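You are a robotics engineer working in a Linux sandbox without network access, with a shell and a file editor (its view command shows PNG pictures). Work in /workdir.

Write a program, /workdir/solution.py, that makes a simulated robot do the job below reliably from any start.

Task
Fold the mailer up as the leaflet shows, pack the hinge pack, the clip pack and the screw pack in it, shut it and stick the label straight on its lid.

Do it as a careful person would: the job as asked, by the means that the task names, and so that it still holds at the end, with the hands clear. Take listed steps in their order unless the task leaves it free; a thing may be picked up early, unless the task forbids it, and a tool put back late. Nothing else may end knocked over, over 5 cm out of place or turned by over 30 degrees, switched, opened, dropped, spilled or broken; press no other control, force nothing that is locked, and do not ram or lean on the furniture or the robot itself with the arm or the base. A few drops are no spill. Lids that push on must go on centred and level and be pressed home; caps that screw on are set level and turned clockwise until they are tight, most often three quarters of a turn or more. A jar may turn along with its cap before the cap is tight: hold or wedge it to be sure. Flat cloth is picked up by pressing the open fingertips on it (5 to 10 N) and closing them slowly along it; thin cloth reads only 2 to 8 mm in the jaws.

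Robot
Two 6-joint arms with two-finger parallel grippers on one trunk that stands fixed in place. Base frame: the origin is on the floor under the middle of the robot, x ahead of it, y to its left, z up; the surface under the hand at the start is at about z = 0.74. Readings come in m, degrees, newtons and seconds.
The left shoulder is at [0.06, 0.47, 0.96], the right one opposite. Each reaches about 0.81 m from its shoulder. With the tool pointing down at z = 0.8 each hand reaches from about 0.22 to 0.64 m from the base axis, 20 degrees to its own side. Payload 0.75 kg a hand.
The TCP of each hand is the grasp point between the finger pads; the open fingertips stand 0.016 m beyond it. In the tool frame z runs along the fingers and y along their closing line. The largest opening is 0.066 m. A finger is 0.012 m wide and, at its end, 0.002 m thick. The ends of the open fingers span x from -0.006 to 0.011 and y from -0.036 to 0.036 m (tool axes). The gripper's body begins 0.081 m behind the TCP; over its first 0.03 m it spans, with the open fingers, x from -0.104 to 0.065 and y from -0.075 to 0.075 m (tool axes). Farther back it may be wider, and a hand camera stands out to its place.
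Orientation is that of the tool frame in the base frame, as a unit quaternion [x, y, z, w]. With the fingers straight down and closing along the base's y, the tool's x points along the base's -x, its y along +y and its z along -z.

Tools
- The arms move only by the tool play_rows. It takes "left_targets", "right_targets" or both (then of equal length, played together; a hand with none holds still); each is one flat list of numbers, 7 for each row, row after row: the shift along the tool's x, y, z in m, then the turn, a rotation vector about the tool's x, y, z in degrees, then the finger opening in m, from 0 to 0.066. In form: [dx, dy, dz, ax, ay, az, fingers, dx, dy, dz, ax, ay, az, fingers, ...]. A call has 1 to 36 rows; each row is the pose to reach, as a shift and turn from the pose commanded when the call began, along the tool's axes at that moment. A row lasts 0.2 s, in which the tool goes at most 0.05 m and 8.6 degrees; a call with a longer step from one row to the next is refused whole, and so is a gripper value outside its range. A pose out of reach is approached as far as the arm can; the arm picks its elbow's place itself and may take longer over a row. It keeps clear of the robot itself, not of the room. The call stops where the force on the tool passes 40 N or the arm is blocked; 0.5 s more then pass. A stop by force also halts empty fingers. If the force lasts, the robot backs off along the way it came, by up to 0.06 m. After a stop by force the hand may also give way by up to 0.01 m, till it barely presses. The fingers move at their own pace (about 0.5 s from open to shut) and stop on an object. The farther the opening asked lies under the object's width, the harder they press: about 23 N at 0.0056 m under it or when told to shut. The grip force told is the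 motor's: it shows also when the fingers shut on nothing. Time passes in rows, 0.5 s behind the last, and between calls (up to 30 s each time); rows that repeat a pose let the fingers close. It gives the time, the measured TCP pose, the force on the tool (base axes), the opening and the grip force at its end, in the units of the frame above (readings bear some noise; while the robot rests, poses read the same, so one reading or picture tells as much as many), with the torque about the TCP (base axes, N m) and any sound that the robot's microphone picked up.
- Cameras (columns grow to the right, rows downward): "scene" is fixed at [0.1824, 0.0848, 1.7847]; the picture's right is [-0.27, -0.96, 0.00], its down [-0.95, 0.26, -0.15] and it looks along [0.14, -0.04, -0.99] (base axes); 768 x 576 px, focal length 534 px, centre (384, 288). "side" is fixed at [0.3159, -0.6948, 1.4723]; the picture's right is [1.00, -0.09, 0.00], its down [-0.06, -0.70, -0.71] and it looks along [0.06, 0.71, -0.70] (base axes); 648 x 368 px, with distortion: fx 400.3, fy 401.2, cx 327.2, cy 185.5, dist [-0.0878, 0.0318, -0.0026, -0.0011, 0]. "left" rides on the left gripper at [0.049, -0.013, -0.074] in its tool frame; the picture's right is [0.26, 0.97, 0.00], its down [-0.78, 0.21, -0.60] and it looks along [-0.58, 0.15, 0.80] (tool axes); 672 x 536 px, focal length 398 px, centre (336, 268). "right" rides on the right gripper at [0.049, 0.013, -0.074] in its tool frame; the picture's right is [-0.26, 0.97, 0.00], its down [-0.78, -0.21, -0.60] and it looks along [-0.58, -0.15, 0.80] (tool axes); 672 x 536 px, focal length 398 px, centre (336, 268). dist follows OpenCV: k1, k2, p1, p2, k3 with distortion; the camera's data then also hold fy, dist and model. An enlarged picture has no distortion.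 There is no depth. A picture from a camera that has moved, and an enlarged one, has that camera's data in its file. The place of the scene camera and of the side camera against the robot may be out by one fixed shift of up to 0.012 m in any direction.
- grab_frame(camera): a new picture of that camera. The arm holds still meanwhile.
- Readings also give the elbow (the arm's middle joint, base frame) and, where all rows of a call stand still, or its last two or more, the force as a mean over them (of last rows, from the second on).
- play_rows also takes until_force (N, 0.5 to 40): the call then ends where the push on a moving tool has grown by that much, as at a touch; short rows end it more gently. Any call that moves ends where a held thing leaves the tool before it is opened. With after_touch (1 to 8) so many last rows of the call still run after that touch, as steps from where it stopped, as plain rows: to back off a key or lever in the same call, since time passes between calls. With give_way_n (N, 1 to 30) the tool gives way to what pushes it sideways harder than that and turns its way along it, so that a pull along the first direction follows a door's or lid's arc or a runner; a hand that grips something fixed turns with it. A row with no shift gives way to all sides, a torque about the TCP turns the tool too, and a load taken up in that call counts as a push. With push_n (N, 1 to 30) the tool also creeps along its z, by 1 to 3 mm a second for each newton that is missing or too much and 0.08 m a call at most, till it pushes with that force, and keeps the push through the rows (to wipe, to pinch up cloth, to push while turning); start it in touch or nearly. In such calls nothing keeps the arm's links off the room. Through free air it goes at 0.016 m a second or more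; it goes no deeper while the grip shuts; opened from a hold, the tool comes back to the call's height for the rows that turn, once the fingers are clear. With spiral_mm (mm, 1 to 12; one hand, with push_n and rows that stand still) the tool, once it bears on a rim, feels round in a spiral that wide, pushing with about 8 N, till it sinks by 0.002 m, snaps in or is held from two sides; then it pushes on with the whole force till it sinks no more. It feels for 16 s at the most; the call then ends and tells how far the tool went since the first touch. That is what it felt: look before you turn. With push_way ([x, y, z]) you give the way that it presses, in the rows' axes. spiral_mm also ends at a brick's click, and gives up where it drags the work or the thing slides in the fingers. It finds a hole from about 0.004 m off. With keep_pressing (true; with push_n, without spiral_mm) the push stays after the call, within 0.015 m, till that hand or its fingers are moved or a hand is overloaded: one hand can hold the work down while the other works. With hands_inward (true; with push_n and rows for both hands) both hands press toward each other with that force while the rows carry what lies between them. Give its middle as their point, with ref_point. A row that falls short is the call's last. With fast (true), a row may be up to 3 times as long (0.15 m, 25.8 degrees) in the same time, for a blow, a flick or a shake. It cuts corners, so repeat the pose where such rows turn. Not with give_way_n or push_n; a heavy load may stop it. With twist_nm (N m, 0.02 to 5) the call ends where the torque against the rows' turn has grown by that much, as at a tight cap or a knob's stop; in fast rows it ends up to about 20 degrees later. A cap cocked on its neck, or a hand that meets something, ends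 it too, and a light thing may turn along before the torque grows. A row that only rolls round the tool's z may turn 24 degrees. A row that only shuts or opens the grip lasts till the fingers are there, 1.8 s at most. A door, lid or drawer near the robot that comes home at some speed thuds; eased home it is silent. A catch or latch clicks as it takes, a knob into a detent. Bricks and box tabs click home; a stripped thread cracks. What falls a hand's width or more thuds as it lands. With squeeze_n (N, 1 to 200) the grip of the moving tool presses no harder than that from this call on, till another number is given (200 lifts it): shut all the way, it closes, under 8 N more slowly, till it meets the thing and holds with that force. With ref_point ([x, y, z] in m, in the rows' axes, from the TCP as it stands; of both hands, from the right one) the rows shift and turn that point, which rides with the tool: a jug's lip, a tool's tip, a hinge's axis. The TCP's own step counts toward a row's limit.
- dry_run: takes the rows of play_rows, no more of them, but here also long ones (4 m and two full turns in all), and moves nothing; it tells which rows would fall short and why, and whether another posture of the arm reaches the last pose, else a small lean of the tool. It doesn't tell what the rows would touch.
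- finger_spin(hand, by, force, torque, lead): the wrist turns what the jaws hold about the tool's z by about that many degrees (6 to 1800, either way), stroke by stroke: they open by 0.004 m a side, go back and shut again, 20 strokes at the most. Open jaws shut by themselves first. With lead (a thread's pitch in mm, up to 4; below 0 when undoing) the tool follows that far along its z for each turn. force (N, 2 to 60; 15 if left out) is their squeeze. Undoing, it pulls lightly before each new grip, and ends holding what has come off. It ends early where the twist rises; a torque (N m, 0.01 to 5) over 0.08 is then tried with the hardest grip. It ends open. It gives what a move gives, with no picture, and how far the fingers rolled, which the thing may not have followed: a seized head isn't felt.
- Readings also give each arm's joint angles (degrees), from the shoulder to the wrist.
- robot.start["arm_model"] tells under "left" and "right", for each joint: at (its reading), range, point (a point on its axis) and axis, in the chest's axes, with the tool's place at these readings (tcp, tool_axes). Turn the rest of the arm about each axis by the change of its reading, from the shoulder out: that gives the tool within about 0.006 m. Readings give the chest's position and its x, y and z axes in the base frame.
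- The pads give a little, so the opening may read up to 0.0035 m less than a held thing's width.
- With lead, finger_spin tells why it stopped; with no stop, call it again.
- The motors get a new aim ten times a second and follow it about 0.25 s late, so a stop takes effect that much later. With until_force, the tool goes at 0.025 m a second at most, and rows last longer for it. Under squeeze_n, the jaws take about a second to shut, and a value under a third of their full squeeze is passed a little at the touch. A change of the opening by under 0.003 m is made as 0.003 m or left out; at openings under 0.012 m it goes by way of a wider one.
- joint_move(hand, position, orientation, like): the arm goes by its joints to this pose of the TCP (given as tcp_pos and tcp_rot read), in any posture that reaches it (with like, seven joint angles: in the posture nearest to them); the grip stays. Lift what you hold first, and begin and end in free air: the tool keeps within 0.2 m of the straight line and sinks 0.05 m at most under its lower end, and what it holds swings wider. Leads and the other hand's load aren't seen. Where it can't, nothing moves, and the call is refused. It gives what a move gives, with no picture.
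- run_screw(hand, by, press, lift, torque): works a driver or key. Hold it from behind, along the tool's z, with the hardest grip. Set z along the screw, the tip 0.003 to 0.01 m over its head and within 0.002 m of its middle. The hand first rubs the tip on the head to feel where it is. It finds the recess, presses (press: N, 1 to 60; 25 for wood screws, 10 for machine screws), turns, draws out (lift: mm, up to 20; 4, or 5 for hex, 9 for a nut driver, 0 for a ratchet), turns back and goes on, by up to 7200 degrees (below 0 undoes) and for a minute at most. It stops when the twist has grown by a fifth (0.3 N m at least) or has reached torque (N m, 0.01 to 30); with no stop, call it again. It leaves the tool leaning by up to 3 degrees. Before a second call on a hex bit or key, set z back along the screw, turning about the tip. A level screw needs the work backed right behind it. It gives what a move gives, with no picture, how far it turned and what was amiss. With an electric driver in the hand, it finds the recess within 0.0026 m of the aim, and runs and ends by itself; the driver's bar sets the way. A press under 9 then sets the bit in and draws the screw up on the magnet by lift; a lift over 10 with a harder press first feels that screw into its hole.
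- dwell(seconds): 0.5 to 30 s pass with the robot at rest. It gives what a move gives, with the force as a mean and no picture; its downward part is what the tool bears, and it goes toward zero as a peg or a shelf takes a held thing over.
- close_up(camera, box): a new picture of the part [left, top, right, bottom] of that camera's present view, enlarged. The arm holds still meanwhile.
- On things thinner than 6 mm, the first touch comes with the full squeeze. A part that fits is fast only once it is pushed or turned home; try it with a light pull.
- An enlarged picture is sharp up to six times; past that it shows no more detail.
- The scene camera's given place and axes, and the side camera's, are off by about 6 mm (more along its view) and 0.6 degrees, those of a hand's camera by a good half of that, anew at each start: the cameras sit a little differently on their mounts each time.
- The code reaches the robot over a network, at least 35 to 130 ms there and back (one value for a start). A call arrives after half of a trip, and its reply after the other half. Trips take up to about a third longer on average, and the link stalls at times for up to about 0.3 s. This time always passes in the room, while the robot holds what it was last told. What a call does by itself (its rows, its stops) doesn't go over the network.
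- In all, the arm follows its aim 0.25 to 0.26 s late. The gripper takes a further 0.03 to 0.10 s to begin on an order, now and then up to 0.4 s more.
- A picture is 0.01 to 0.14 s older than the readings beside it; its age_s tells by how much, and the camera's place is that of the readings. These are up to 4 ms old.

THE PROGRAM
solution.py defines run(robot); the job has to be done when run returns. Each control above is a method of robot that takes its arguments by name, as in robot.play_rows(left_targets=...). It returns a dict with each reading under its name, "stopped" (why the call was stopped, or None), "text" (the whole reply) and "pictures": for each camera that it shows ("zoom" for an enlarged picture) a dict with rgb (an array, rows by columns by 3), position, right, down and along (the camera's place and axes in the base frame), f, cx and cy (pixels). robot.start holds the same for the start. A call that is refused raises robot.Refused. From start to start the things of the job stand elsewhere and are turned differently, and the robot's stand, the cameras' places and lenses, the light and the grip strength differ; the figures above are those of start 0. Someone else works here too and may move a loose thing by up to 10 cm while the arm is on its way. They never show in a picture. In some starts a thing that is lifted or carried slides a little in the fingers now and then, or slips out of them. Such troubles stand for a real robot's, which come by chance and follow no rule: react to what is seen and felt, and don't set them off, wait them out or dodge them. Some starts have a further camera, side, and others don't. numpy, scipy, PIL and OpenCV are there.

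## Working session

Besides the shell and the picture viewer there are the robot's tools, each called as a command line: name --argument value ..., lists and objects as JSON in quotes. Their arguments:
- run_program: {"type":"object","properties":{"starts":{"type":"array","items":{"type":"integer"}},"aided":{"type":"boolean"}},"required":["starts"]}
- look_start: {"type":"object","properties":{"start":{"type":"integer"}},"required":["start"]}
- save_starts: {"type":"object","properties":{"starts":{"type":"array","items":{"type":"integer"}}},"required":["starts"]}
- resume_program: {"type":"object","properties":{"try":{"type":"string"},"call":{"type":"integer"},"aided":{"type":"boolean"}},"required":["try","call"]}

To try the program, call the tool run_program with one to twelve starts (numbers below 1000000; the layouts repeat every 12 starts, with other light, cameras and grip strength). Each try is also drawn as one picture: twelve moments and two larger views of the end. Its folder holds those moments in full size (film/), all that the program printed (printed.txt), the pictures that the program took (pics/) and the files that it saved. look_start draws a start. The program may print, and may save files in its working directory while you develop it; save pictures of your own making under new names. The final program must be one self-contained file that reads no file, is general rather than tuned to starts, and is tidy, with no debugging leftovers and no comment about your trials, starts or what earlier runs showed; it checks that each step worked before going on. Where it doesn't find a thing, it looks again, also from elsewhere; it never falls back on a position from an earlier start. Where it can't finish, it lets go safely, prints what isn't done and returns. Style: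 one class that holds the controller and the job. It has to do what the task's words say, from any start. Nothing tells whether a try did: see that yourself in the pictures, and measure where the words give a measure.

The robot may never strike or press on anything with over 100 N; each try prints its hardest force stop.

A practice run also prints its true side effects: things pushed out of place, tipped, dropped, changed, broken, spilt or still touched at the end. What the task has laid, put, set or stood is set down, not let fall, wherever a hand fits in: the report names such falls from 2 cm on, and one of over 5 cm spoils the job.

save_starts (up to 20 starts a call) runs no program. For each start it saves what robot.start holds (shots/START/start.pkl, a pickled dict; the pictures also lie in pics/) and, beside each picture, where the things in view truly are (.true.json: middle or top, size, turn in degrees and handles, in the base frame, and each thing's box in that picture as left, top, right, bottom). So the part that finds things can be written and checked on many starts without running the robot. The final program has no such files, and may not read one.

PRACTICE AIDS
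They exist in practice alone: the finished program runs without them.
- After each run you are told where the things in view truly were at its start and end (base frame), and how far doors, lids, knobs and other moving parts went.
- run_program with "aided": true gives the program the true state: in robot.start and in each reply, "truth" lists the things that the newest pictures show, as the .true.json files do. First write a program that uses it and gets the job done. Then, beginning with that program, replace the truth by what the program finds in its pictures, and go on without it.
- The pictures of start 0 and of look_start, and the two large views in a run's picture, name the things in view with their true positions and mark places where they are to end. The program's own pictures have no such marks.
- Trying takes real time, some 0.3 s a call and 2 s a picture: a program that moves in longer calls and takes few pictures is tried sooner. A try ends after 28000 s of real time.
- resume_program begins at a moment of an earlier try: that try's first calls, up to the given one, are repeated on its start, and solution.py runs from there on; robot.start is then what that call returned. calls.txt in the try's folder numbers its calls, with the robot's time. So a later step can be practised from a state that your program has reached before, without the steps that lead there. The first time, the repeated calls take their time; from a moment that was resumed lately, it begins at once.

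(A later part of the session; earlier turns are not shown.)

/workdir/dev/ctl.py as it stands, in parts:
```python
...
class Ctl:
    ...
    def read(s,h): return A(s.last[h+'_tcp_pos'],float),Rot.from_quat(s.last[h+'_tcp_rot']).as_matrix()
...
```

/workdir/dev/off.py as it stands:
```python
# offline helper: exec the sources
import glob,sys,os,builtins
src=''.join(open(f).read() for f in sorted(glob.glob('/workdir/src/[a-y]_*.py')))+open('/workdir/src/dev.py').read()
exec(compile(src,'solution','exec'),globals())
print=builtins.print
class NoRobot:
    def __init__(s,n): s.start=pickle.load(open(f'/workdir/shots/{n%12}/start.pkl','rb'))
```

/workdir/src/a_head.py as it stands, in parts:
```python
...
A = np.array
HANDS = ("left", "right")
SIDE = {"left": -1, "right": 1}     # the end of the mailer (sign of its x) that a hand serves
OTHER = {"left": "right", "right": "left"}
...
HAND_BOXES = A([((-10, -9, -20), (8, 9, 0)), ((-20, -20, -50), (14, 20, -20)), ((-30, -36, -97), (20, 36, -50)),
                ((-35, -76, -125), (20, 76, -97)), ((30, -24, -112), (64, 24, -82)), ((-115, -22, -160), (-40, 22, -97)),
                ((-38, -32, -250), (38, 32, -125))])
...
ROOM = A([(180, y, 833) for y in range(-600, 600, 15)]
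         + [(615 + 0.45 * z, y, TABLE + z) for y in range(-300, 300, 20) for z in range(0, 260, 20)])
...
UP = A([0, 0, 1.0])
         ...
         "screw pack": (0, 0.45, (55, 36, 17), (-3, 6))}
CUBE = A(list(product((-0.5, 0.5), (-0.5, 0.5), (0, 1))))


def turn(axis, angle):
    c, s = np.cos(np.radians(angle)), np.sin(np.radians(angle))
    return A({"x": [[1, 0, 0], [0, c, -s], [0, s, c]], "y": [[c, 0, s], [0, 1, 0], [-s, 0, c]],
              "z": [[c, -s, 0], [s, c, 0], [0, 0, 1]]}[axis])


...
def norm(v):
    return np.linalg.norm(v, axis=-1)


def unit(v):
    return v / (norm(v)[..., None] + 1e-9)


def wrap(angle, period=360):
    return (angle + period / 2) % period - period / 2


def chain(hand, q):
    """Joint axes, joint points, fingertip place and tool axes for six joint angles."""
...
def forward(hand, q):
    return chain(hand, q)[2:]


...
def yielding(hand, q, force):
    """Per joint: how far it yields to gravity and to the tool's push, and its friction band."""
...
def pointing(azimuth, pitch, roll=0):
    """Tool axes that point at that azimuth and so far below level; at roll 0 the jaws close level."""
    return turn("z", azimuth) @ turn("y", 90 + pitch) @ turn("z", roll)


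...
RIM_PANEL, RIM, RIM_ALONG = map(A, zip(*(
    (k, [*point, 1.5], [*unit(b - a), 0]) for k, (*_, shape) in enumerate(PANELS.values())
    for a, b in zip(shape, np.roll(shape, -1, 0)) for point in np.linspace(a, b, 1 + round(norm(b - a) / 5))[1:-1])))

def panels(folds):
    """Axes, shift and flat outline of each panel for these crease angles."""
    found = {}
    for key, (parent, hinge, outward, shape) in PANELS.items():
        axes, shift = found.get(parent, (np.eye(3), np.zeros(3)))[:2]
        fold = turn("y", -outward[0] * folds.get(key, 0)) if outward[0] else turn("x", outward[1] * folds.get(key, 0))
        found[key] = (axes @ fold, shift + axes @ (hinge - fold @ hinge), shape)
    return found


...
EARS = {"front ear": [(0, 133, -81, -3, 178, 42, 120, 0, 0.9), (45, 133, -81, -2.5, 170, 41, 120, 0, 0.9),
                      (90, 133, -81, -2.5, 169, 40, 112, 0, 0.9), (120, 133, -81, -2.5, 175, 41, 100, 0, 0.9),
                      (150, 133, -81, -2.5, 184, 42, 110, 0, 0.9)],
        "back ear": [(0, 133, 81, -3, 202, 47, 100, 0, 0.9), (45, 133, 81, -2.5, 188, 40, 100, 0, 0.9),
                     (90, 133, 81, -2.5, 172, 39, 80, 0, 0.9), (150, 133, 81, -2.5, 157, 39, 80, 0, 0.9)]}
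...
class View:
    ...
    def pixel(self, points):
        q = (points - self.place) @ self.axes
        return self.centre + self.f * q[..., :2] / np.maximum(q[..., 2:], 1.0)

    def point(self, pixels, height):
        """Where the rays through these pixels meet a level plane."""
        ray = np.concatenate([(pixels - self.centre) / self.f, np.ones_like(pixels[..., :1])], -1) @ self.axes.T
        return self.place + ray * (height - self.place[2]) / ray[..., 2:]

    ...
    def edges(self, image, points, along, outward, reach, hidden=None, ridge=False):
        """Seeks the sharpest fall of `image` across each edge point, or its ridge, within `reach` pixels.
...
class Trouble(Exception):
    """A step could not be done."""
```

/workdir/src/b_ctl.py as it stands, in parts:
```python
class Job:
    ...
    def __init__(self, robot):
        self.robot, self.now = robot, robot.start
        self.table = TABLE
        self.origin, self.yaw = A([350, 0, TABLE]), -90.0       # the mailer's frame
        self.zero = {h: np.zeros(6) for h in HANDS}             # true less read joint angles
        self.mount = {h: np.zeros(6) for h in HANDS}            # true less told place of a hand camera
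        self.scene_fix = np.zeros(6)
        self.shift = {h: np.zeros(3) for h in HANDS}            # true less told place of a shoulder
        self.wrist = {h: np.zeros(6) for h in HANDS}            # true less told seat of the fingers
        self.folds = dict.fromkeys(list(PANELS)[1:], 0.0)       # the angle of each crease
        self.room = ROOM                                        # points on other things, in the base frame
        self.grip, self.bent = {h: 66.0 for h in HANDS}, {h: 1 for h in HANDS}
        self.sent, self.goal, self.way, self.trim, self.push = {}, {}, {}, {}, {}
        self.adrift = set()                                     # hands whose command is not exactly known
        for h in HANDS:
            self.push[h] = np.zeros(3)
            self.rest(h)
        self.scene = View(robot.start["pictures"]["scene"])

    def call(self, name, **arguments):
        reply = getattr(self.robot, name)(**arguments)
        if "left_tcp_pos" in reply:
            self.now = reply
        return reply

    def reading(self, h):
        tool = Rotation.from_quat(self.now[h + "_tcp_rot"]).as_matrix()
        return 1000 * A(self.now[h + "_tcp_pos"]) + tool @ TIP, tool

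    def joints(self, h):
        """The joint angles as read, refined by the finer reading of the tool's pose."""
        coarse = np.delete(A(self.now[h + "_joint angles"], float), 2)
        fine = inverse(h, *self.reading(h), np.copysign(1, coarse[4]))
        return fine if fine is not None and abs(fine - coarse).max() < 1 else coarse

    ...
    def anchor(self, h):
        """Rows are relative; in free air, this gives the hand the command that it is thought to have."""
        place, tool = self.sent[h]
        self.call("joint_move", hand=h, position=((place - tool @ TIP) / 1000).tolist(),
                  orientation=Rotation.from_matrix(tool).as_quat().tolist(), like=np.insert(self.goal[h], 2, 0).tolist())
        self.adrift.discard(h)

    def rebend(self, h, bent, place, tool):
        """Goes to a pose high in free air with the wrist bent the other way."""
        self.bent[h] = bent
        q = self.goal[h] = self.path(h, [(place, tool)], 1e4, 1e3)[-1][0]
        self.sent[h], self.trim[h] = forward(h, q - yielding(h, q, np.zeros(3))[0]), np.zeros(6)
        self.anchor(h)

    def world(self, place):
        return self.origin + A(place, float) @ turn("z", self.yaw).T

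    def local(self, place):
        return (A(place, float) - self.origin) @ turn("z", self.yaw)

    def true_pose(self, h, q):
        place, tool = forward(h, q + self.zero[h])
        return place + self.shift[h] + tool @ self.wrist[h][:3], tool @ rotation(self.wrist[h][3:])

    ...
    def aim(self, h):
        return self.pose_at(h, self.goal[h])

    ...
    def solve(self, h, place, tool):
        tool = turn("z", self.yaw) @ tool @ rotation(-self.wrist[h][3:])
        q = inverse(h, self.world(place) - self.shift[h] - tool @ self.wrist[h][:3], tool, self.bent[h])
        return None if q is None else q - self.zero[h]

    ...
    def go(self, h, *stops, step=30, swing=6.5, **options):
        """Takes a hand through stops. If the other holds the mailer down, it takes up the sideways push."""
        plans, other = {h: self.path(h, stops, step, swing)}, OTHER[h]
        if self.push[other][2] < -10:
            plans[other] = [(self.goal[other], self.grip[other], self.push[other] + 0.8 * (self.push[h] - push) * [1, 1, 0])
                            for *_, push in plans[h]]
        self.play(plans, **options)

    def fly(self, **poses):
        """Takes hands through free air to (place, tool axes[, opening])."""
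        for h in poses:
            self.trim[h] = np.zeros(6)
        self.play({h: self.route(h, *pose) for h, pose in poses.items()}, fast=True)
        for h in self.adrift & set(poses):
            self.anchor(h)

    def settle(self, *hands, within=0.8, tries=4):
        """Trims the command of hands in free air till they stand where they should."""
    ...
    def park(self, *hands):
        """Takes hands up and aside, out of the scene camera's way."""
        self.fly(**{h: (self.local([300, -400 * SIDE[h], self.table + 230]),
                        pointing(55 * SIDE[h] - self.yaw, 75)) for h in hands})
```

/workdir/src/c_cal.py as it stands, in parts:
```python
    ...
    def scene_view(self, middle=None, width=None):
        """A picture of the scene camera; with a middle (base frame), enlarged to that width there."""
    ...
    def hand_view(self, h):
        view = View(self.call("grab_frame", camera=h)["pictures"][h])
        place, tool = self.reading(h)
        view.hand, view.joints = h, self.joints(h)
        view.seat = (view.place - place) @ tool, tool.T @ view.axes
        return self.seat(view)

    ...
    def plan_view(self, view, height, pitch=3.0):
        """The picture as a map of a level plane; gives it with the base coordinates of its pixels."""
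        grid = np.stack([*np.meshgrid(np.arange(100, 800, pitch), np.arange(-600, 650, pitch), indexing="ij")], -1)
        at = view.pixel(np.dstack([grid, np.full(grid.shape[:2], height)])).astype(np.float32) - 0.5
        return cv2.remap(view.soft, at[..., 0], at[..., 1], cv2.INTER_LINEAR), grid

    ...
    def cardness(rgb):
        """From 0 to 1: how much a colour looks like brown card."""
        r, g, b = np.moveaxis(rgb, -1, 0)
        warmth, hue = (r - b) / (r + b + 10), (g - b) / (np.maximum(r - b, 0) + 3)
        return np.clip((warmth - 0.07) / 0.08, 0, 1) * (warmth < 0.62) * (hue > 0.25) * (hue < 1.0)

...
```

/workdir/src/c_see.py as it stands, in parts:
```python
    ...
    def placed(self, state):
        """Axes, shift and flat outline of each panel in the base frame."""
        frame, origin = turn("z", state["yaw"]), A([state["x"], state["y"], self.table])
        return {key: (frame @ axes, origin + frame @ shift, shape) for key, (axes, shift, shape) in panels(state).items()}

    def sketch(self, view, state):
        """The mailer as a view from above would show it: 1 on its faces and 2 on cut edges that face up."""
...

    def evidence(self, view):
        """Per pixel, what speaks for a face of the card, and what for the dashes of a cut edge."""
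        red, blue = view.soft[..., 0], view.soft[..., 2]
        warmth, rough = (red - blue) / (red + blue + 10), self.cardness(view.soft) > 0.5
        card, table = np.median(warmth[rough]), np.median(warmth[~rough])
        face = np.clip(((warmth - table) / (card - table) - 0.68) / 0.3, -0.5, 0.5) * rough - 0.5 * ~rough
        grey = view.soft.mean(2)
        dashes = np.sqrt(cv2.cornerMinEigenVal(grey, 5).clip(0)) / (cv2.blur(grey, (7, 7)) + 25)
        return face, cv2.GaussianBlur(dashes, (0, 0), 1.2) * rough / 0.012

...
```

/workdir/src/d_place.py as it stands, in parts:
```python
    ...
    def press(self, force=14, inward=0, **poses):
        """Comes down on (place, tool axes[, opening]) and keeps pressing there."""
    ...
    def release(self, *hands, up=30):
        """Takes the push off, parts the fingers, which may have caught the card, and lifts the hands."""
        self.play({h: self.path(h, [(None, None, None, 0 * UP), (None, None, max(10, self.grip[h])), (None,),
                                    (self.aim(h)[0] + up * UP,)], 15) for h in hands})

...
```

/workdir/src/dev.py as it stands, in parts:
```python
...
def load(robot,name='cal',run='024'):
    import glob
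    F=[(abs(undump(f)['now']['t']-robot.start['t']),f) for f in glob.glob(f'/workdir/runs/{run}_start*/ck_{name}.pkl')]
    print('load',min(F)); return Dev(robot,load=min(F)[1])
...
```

View /workdir/tmp/a.png

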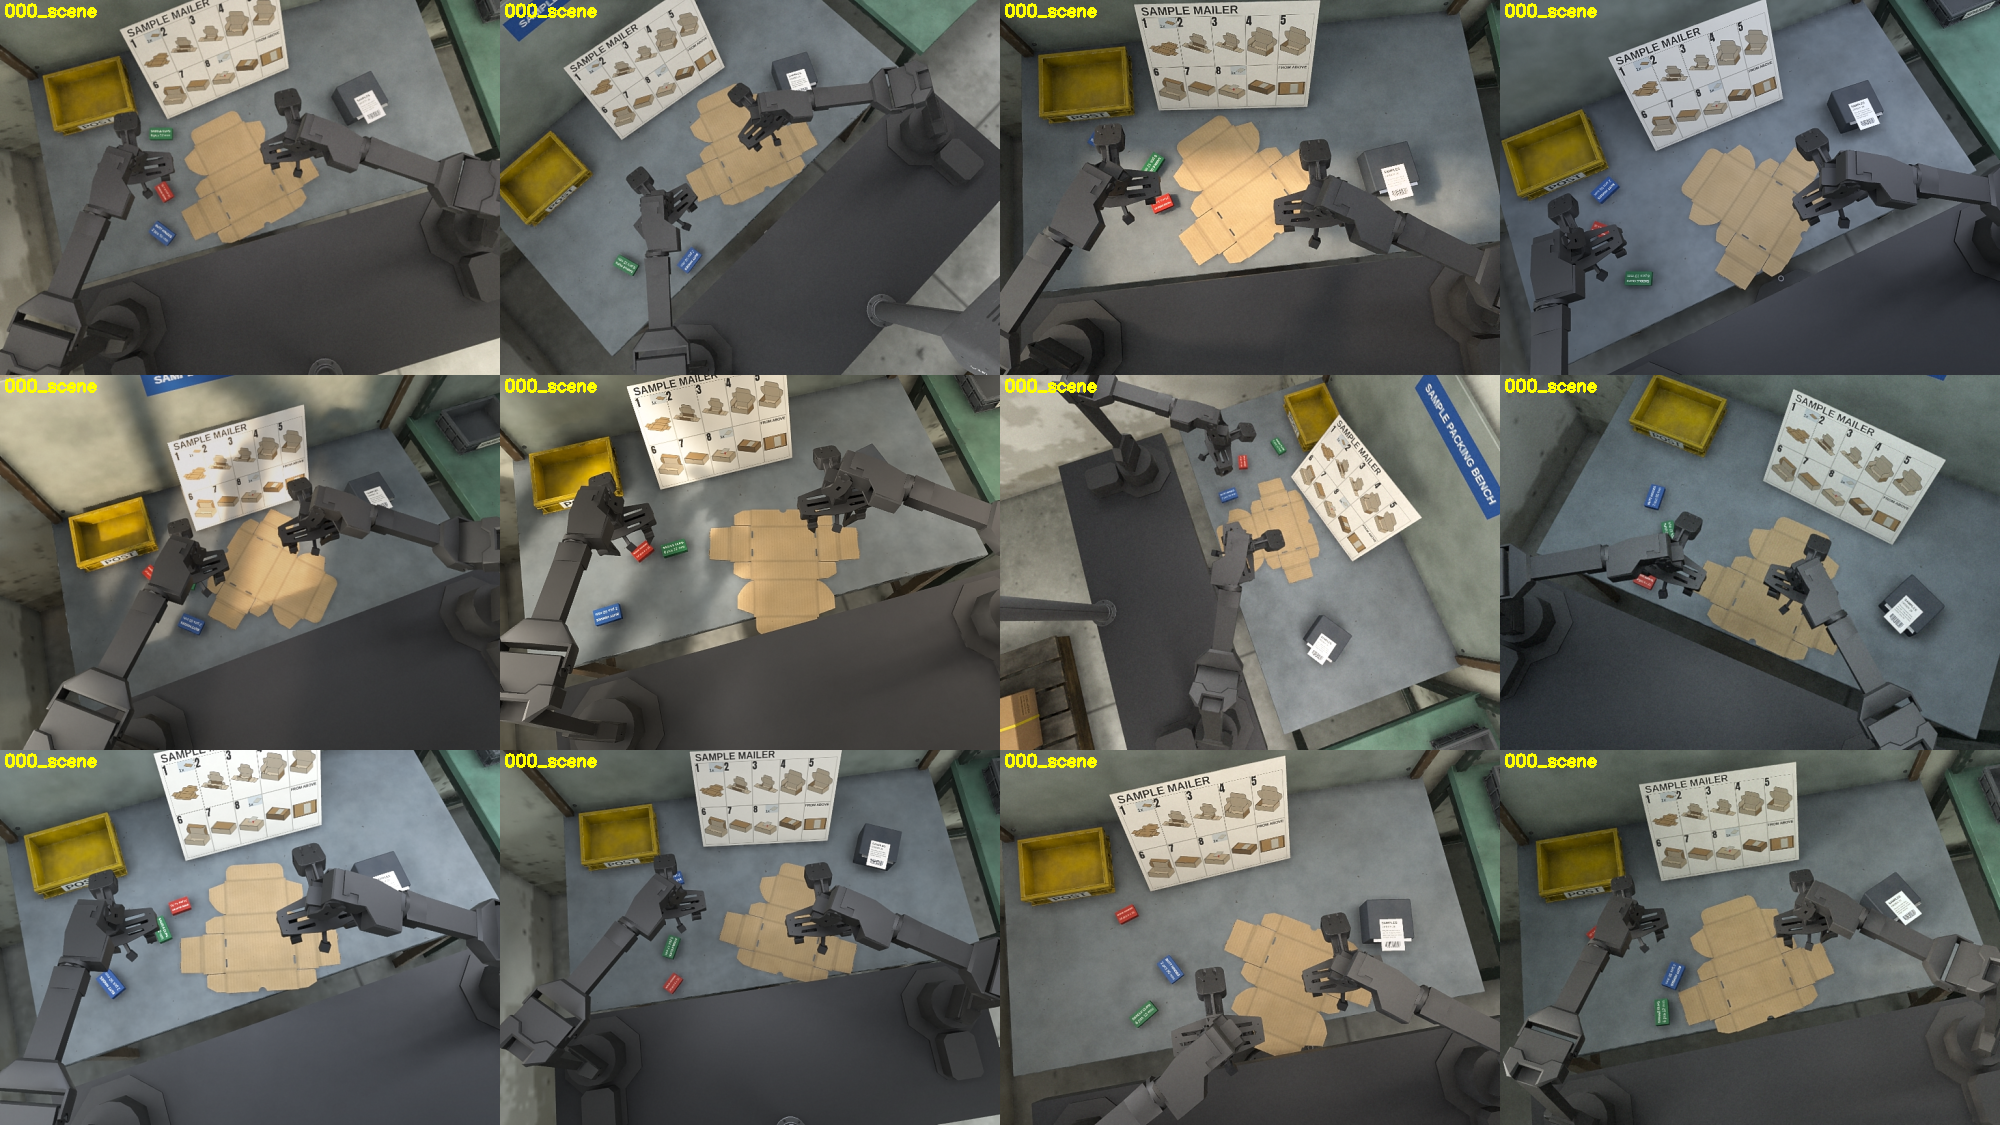

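```bash
cd /workdir; mkdir -p tmp/old1; cp src/*.py tmp/old1/; python3 - <<'E'
p='src/a_head.py'; s=open(p).read()
s=s.replace('''CUBE = A(list(product((-0.5, 0.5), (-0.5, 0.5), (0, 1))))
''','''CUBE = A(list(product((-0.5, 0.5), (-0.5, 0.5), (0, 1))))
# Points round the label with their outward normals; the height of its feeder; its place on the lid.
LABEL_RIM, LABEL_OUT = A([((side * 30, y, 0), (side, 0, 0)) for side in (-1, 1) for y in range(-39, 40, 3)]
                         + [((x, end * 42.5, 0), (0, end, 0)) for end in (-1, 1) for x in range(-27, 28, 3)]).swapaxes(0, 1)
FEEDER_HEIGHT = 75
LABEL_PLACE = A([20, 2, 56.5])
''')
s=s.replace('''def panels(folds):''','''# How the outer wall, top and inner wall of a side may stand, from flat to locked.
SIDE_STATES = [(0, 0, 0), (0, 20, 0), (20, 30, 0), (40, 45, 3), (55, 55, 5), (66, 59, 6), (75, 62, 20), (80, 65, 40),
               (90, 85, 45), (90, 95, 60), (90, 90, 90)]


def side_folds(side, angles):
    return {(name, side): float(angle) for name, angle in zip(("outer", "top", "inner"), angles)}


def panels(folds):''')
open(p,'w').write(s)

p='src/b_ctl.py'; s=open(p).read()
s=s.replace('''        reply = getattr(self.robot, name)(**arguments)
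        if "left_tcp_pos" in reply:
            self.now = reply
        return reply
''','''        try:
            reply = getattr(self.robot, name)(**arguments)
        except self.robot.Refused as refusal:
            raise Trouble(str(refusal)) from None
        if "left_tcp_pos" in reply:
            self.now = reply
        self.clicks += sum(heard.count("click") for heard in re.findall("heard:.*", reply["text"]))
        return reply
''')
s=s.replace('''        self.adrift = set() ''','''        self.clicks = 0                                         # how many the microphone has picked up
        self.locked = set()                                     # sides whose tabs have clicked
        self.packs = {}                                         # each pack's foot, yaw and size as last seen
        self.adrift = set() ''')
old=s[s.index('    def rebend(self'):s.index('    def world(self')]
new='''    def rebend(self, h, bent):
        """Bends a wrist down (1) or up (-1), high over its own side of the table."""
        if self.bent[h] != bent:
            place = self.local([440, -330 * SIDE[h], self.table + 220])
            tools = {1: pointing(25 * SIDE[h] - self.yaw, 78), -1: pointing(10 * SIDE[h] - self.yaw, 28, 90 * SIDE[h])}
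            self.fly(**{h: (place, tools[-bent])})
            self.bent[h] = bent
            q = self.goal[h] = self.solve(h, place, tools[bent])
            self.sent[h] = forward(h, q - yielding(h, q, np.zeros(3))[0])
            self.anchor(h)

'''
s=s.replace(old,new)
s=s.replace('''out of the scene camera's way."""
''','''out of the scene camera's way."""
        for h in hands:
            self.rebend(h, 1)
''')
s=s.rstrip('\n')+'''

    def let_go(self):
        """Takes all pushes off and draws the hands back from the work, the one that holds it down last."""
        for h in sorted(HANDS, key=lambda h: -self.push[h][2]):
            place, tool = self.aim(h)
            ways = (-65 * tool[:, 2] + 10 * UP, 65 * UP, 30 * UP) if place[2] < 170 else ()
            for way in ways:
                try:
                    self.go(h, (None, None, None, 0 * UP), (None, None, min(66, self.opening(h) + 10)), (None,),
                            (place + way,), step=12)
                    break
                except Trouble:
                    place = self.aim(h)[0]

'''
open(p,'w').write(s)

p='src/c_see.py'; s=open(p).read()
a=s.index('    def evidence(self, view):')
s=s[:a]+'''    def hidden(self, view):
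        """The part of a scene view that the arms hide."""
        mask = np.zeros(view.rgb.shape[:2], np.uint8)
        for h in HANDS:
            q = self.joints(h)
            (place, tool), links = self.true_pose(h, q), chain(h, q + self.zero[h])[1][1:4]
            wider = np.outer([1, 1, 1, 0, 0, 0, 0], [0, self.opening(h) / 2, 0]) + 5
            parts = [place + A(list(product(*zip(low - more, high + more)))) @ tool.T for (low, high), more in zip(HAND_BOXES, wider)]
            parts += [(ends[:, None] + 110 * (CUBE - UP / 2)).reshape(-1, 3) for ends in (links[:2], links[1:])]
            for part in parts:
                cv2.fillConvexPoly(mask, cv2.convexHull(view.pixel(part).clip(-9999, 9999).astype(np.int32)), 1)
        return mask

    def evidence(self, view):
        """Per pixel, what speaks for a face of the card, what for the dashes of a cut edge, and what is hidden."""
        red, blue, hidden = view.soft[..., 0], view.soft[..., 2], self.hidden(view)
        warmth, rough = (red - blue) / (red + blue + 10), self.cardness(view.soft) > 0.5
        if rough.mean() < 0.01:
            raise Trouble("the mailer is not to be seen")
        card, table = np.median(warmth[rough]), np.median(warmth[~rough])
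        face = np.clip(((warmth - table) / (card - table) - 0.68) / 0.3, -0.5, 0.5) * rough - 0.5 * ~rough
        grey = view.soft.mean(2)
        dashes = np.sqrt(cv2.cornerMinEigenVal(grey, 5).clip(0)) / (cv2.blur(grey, (7, 7)) + 25)
        return face * (hidden == 0), cv2.GaussianBlur(dashes, (0, 0), 1.2) * rough / 0.012, hidden

    def refine(self, view, evidence, state, expected, spread):
        """Draws the mailer's outline and cut edges onto those in the view; also gives the share of its outline found."""
        (_, dashes, hidden), keys = evidence, list(state)

        def rim(values, offset=0):
            axes, shift, _ = zip(*self.placed(dict(zip(keys, values))).values())
            axes, shift = A(axes)[RIM_PANEL], A(shift)[RIM_PANEL]
            return (axes @ (RIM + offset * UP)[..., None])[..., 0] + shift, (axes @ RIM_ALONG[..., None])[..., 0], axes[..., 2]

        def misfit(values):
            error = ((view.pixel(rim(values, offset)[0]) - at) * normal).sum(1)[good]
            return np.r_[np.arcsinh(error / leeway) / 2, (values - [expected[k] for k in keys]) / [spread[k] for k in keys]]

        values = A([state[key] for key in keys])
        for reach in (9, 5, 3):
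            image, (points, along, thick) = self.sketch(view, dict(zip(keys, values))), rim(values)
            across = unit(np.cross(along, points - view.place))
            drawn = [map_coordinates(image, view.pixel(points + k * across).T[::-1] - 0.5, order=0) for k in (-2.8, 0, 2.8)]
            shown = map_coordinates(hidden, view.pixel(points).T[::-1] - 0.5, order=0) == 0
            outward = across * np.where(drawn[2] == 0, 1, -1)[:, None]
            cut, outline = drawn[1] == 2, (drawn[0] == 0) != (drawn[2] == 0)
            offset = (~cut * 1.5 * np.sign((thick * outward).sum(1)))[:, None]
            edge = view.edges(view.soft[..., 0] - view.soft[..., 2], rim(values, offset)[0], along, outward, reach)
            ridge = view.edges(dashes, points, along, outward, reach, ridge=True)
            at, normal, leeway = np.where(cut[:, None], ridge[0], edge[0]), edge[1], reach / 4
            good = np.where(cut, ridge[2] > 1.5, outline & (edge[2] > 8)) & shown
            values = least_squares(misfit, values, max_nfev=5).x
        return dict(zip(keys, values)), (edge[2] > 8)[outline & shown].sum() / ((outline & shown).sum() + 1)

    def fit(self, view, doubtful=()):
        """Fits the mailer's frame and creases to a view and tells how well; the doubtful creases may be at any angle."""
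        evidence = face, dashes, hidden = self.evidence(view)
        cut = (np.maximum(face, 0) + np.minimum(dashes, 2.5) - 0.8) * (hidden == 0)
        area, creases = (norm(self.origin - view.place) / view.f) ** 2, self.folds
        state = expected = {"x": self.origin[0], "y": self.origin[1], "yaw": self.yaw, **creases}
        spread = {**dict.fromkeys(creases, 1.5), "front": 6, "back": 6, "x": 30, "y": 30, "yaw": 30}
        choices = {key: [side_folds(key[1], angles) for angles in SIDE_STATES] if key[0] == "outer"
                   else [{key: a} for a in np.arange(-30 if key[0] in EARS else 0, 120, 2.0)] for key in doubtful}
        spread.update({key: 30 for choice in choices.values() for key in choice[0]})

        def score(state):
            image = self.sketch(view, state)
            strain = sum(4 * abs(state[key] - angle) / spread[key] for key, angle in creases.items())
            return area * (face[image == 1].sum() + cut[image == 2].sum()) - strain

        for step in (8, 4, 4, 2):
            for key in (key for key in state if spread[key] > 2):
                changes = [{key: state[key] + way * step / (1 + (key == "yaw"))} for way in (0, -1, 1)]
                state = max(({**state, **change} for change in changes + choices.get(key, []) * (step > 2)), key=score)
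        state, share = self.refine(view, evidence, state, expected, spread)
        self.origin, self.yaw = A([state.pop("x"), state.pop("y"), self.table]), state.pop("yaw")
        self.folds = {key: state[key] if spread[key] > 2 else angle for key, angle in creases.items()}
        return share

    def seek_mailer(self):
        """Finds the mailer, as far as it is folded, anywhere on the table."""
        view = self.scene_view()
        face = self.evidence(view)[0]
        card = cv2.morphologyEx((face > 0).astype(np.uint8), cv2.MORPH_CLOSE, np.ones((5, 5), np.uint8))
        _, _, sizes, middles = cv2.connectedComponentsWithStats(card)
        seen, found = view.point(middles[1 + sizes[1:, 4].argmax()], self.table + 30), []
        for yaw in np.arange(-180, 180, 5.0) + self.yaw:
            state = {"x": seen[0], "y": seen[1], "yaw": yaw, **self.folds}
            drawn = view.point(np.argwhere(self.sketch(view, state)).mean(0)[::-1], self.table + 30)
            state["x"], state["y"] = (2 * seen - drawn)[:2]
            gain = face[self.sketch(view, state) > 0].sum() * (1 - abs(yaw - self.yaw) / 1200)
            found.append((gain, state["x"], state["y"], wrap(yaw)))
        _, x, y, self.yaw = max(found)
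        self.origin = A([x, y, self.table])

    def look(self, *doubtful):
        """Takes the hands away and measures the mailer anew; seeks it if it is not where it was."""
        self.park(*HANDS)
        folds, results = self.folds, []
        for attempt in range(3):
            self.folds = folds
            if attempt:
                self.seek_mailer()
            view = self.scene_view(self.world([0, 40, 30]), 600)
            more = ("front", "back", "lid") if attempt == 2 else ()
            results.append((self.fit(view, (*doubtful, *more)), self.origin, self.yaw, self.folds))
            if results[-1][0] > 0.7:
                break
        share, self.origin, self.yaw, self.folds = max(results, key=lambda result: result[0])
        if share < 0.4:
            raise Trouble("the mailer is not as it should be")
        return view

    def view_room(self):
        """Notes the post bin and the label feeder as things to keep clear of."""
        view, inside = self.scene_view(), True
        for height in (35, 90):
            colours, grid = self.plan_view(view, self.table + height, 14)
            red, green, blue = np.moveaxis(colours, -1, 0)
            inside = inside & (green - blue > 0.55 * (green + 15)) & (red > 0.95 * green) & (grid[..., 0] > 520)
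        rim = grid[cv2.morphologyEx(inside.astype(np.uint8), cv2.MORPH_OPEN, np.ones((2, 2), np.uint8)) > 0]
        x, y, _, yaw = self.seek_label(view)[:4]
        feeder = A(list(product(range(-60, 61, 15), range(-20, 101, 15), [FEEDER_HEIGHT]))) @ turn("z", yaw).T
        self.room = np.vstack([ROOM, feeder + [x, y, self.table]]
                              + [np.c_[rim, np.full(len(rim), self.table + height)] for height in (35, 90)])

'''
open(p,'w').write(s)
E
cat > src/h_label.py <<'E'
    # ------------------------------------------------------------------ the label
    def seek_label(self, view):
        """Where a scene view best shows a white label on a dark feeder, as a label pose."""
        colours, grid = self.plan_view(view, self.table + FEEDER_HEIGHT, 2.5)
        white = np.log(cv2.morphologyEx(colours.min(2), cv2.MORPH_CLOSE, np.ones((5, 5), np.uint8)) + 15)
        white = cv2.copyMakeBorder(white, *[45] * 4, cv2.BORDER_REPLICATE)
        offsets, best = np.moveaxis(np.mgrid[-45:46, -45:46], 0, -1) * 2.5, (-np.inf,)
        for yaw in range(0, 360, 5):
            x, y = np.moveaxis(offsets @ turn("z", yaw)[:2, :2], -1, 0)
            label = (abs(x) < 28) & (abs(y) < 41)
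            parts = (x > 33) & (x < 55) & (abs(y - 25) < 38), (x < -33) & (x > -55) & (abs(y - 25) < 38), (abs(x) < 50) & (abs(y - 68) < 22)
            light, *dark = (cv2.matchTemplate(white, np.float32(part / part.sum()), cv2.TM_CCORR) for part in (label, *parts))
            _, score, _, (j, i) = cv2.minMaxLoc(light - np.max(dark, 0))
            best = max(best, (score, *grid[i, j], yaw))
        self.cost = best[0]
        return A([*best[1:3], self.table + FEEDER_HEIGHT, wrap(best[3]), 0, 0])

    @staticmethod
    def label_axes(pose):
        return turn("z", pose[3]) @ turn("x", -pose[4]) @ turn("y", pose[5])

    def fit_label(self, view, guess, spread, start=-50):
        """Fits the label's pose (base place, yaw, dip, roll) to its outline from `start` along it on; None if it isn't there."""
        scale = view.f / norm(guess[:3] - view.place)
        white = np.log(cv2.morphologyEx(view.soft[..., 2], cv2.MORPH_CLOSE, np.ones((2 * int(1.5 * scale) + 3,) * 2, np.uint8)) + 15)
        rim, out = LABEL_RIM[LABEL_RIM[:, 1] > start], LABEL_OUT[LABEL_RIM[:, 1] > start]

        def misfit(pose):
            error = ((view.pixel(pose[:3] + rim @ self.label_axes(pose).T) - at) * normal).sum(1)[fall > 0.1]
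            return np.r_[np.arcsinh(error / (reach / 6)), (pose - guess) / spread]

        pose = guess
        for reach in np.maximum(3, scale * A([14, 10, 5, 2, 1])):
            axes = self.label_axes(pose)
            at, normal, fall = view.edges(white, pose[:3] + rim @ axes.T, np.cross(UP, out) @ axes.T, out @ axes.T, reach)
            pose = least_squares(misfit, pose, max_nfev=20).x
        self.cost = (abs(misfit(pose)[:-6]) < 1.7).sum() / len(rim)
        return pose if (abs(misfit(pose)[:-6]) < 1.7).sum() > 0.55 * len(rim) else None

    def take_label(self, h):
        """Grips the label by the end that stands out over its feeder and peels it off."""
        def grasp(pose, y, z, opening=None):
            axes = turn("z", pose[3] - self.yaw)
            return self.local(pose[:3]) + axes @ [0, y, z], axes @ pointing(90, 28, 90), opening

        pose = self.seek_label(self.scene_view())
        pose = self.fit_label(self.scene_view(pose[:3], 260), pose, A([8, 8, 0.5, 8, 0.5, 0.5]))
        if pose is None:
            raise Trouble("the label is not on its feeder")
        print('label', pose, self.cost)
        self.rebend(h, -1)
        self.fly(**{h: grasp(pose, -55, 38, 66)})
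        self.settle(h, within=2)
        pose = self.fit_label(self.hand_view(h), pose, A([8, 8, 8, 3, 3, 3]))
        if pose is None:
            raise Trouble("the hand's camera does not show the label")
        print('label', pose, self.cost)
        self.go(h, grasp(pose, -56, 13, 30), step=12)
        self.settle(h, within=1.5)
        self.go(h, grasp(pose, -29, 2), step=7)
        self.settle(h, within=1.2)
        self.go(h, (None, None, 0), (None,), (None,), squeeze_n=15)
        self.go(h, *[grasp(pose, y, z) for y, z in ((-26, 12), (-20, 30), (-13, 60), (-13, 95))], step=6)

    def aim_label(self, h):
        """Holds the label over its place on the lid, steering by the scene camera."""
        place, yaw, bias = LABEL_PLACE + [0, -16, 50], 0, np.zeros(3)
        self.fly(**{h: (place + 30 * UP, pointing(90, 28, 90))})
        for _ in range(5):
            self.go(h, (place, pointing(90 + yaw, 28, 90)), step=12)
            self.settle(h)
            self.fit(self.scene_view(self.world([0, 0, 30]), 420))
            tip, tool = self.pose(h)
            guess = np.r_[self.world(tip + 23 * tool[:, 2] - 2.5 * UP) + bias, self.yaw + yaw, 35, 0]
            pose = self.fit_label(self.scene_view(guess[:3], 240), guess, A([8, 8, 1, 5, 1, 1]), -12)
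            if pose is None:
                raise Trouble("the label is not in the fingers")
            far = self.local(pose[:3] + 42.5 * self.label_axes(pose)[:, 1])
            miss, askew = (LABEL_PLACE + [0, 41, 0] - far) * [1, 1, 0], wrap(self.yaw - pose[3])
            print('aim', pose, self.cost, miss, askew); self.ang()
            if norm(miss) < 2 and abs(askew) < 0.8:
                return
            bias += pose[:3] - guess[:3]
            place, yaw = (far + miss + turn("z", askew) @ (tip - far)) * [1, 1, 0] + place * UP, yaw + askew
        if norm(miss) > 4 or abs(askew) > 2:
            raise Trouble("the label cannot be held over its place")

    def lay_label(self, h):
        """Lays the label down from its far edge on; the other hand holds it there while the finger is drawn out."""
        over = self.aim(h)[0] * [1, 1, 0] + LABEL_PLACE * UP
        self.go(h, *[(over + [0, y, z],) for y, z in ((0, 37), (-4, 30), (-8.5, 21), (-11, 12), (-12, 6))], step=3)
        self.press(8, **{OTHER[h]: (LABEL_PLACE + [0, 18, 3], pointing(90 + 90 * SIDE[OTHER[h]], 62))})
        self.go(h, (None, None, 7), (None,), (over + [0, -22, 8],), step=3)
        self.go(h, (over + [0, -50, 13],), step=5)
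        self.go(h, (over + [0, -60, 70],), step=15)
        self.release(OTHER[h], up=70)

    def dab_label(self, h):
        """Presses the label down all over; rubbing would shift the mailer."""
        tool = pointing(90, 84)
        self.fly(**{h: (LABEL_PLACE + [0, 34, 30], tool, 0)})
        for opening, places in ((0, (34, 11, -11, -34)), (44, (-35, -12, 12, 35))):
            for y in places:
                above = LABEL_PLACE + [0, y, 12]
                self.go(h, (above, tool, opening), (None,), step=12)
                self.settle(h, within=2.5)
                self.go(h, (above - 12 * UP,), (None, None, None, -11 * UP), *[(None,)] * 5, (None, None, None, 0 * UP), (above,), step=6)
        self.go(h, (above + 50 * UP,))

    def labelled(self):
        """Whether the label lies straight on the lid, clear of its edges."""
        guess = np.r_[self.world(LABEL_PLACE), self.yaw, 0, 0]
        pose = self.fit_label(self.scene_view(guess[:3], 240), guess, A([8, 8, 0.5, 5, 1, 1]))
        print('labelled', None if pose is None else (self.local(pose[:3]), wrap(pose[3] - self.yaw)), self.cost)
        return pose is not None and abs(wrap(pose[3] - self.yaw)) < 4 and abs(self.local(pose[:3])[1] - LABEL_PLACE[1]) < 9

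E
cat > tmp/t_lab.py <<'E'
exec(open('/workdir/dev/off.py').read())
import json
for k in range(12):
    j=Job(NoRobot(k)); t=time.time(); p=j.seek_label(j.scene); c=j.cost
    T=json.load(open(glob.glob(f'/workdir/shots/{k}/pics/*scene.true.json')[0])); T=T if isinstance(T,list) else T.get('things',T)
    L=[o for o in T if o['name']=='label'][0]
    q=j.fit_label(j.scene,p,A([8, 8, 0.5, 8, 0.5, 0.5]))
    j.scene_view=lambda *a: j.scene; j.view_room(); B=j.room[len(ROOM)+81:]
    print(k,round(time.time()-t,1),round(c,2),p[:4],None if q is None else q[:4],round(j.cost,2),L['centre'],L['yaw'],len(B),B.min(0)[:2] if len(B) else '',B.max(0)[:2] if len(B) else '')
E
python3 tmp/t_lab.py
```

```text
0 1.4 0.8 [ 457.5 -355.   815.   -80. ] [ 456.22 -354.25  815.3   -79.23] 0.8 [0.462, -0.352, 0.815] -79.0 296 [646. 338.] [786. 548.]
1 1.4 1.13 [725. 600. 815. -85.] None 1.13 [0.438, -0.335, 0.815] -117.0 166 [716. 352.] [786. 576.]
2 1.5 0.8 [ 357.5 -342.5  815.   -85. ] [ 356.88 -342.6   815.27  -82.87] 0.8 [0.368, -0.345, 0.815] -82.0 302 [646. 338.] [786. 548.]
3 1.5 0.97 [ 727.5  645.   815.  -115. ] None 0.97 [0.515, -0.35, 0.815] -95.0 172 [716. 394.] [786. 604.]
4 1.6 0.83 [ 515.  -392.5  815.   -90. ] [ 512.49 -392.08  815.14  -88.77] 0.83 [0.499, -0.4, 0.815] -89.0 378 [618. 366.] [786. 576.]
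5 1.5 0.7 [ 250.  -537.5  815.   150. ] None 0.7 [0.528, -0.341, 0.815] -76.0 102 [702. 478.] [786. 618.]
6 1.4 0.79 [ 475.  -362.5  815.   -55. ] [ 473.18 -365.32  815.42  -56.33] 0.79 [0.46, -0.365, 0.815] -56.0 138 [730. 394.] [786. 604.]
7 1.4 0.96 [ 455.  -412.5  815.  -115. ] [ 452.37 -412.18  815.32 -115.52] 0.96 [0.457, -0.408, 0.815] -115.0 182 [702. 282.] [786. 492.]
8 1.5 0.63 [ 240.  -547.5  815.   150. ] None 0.63 [0.396, -0.329, 0.815] -90.0 158 [716. 366.] [786. 576.]
9 1.4 1.04 [ 550.  -417.5  815.  -115. ] [ 547.21 -417.32  815.41 -113.14] 1.04 [0.536, -0.411, 0.815] -113.0 268 [674. 296.] [786. 506.]
10 1.4 0.87 [ 232.5 -542.5  815.  -180. ] None 0.87 [0.432, -0.352, 0.815] -99.0 198 [702. 408.] [786. 618.]
11 1.4 0.98 [ 445.  -422.5  815.   -70. ] [ 444.47 -423.73  815.37  -66.26] 0.98 [0.455, -0.428, 0.815] -66.0 160 [730. 352.] [786. 576.]
```

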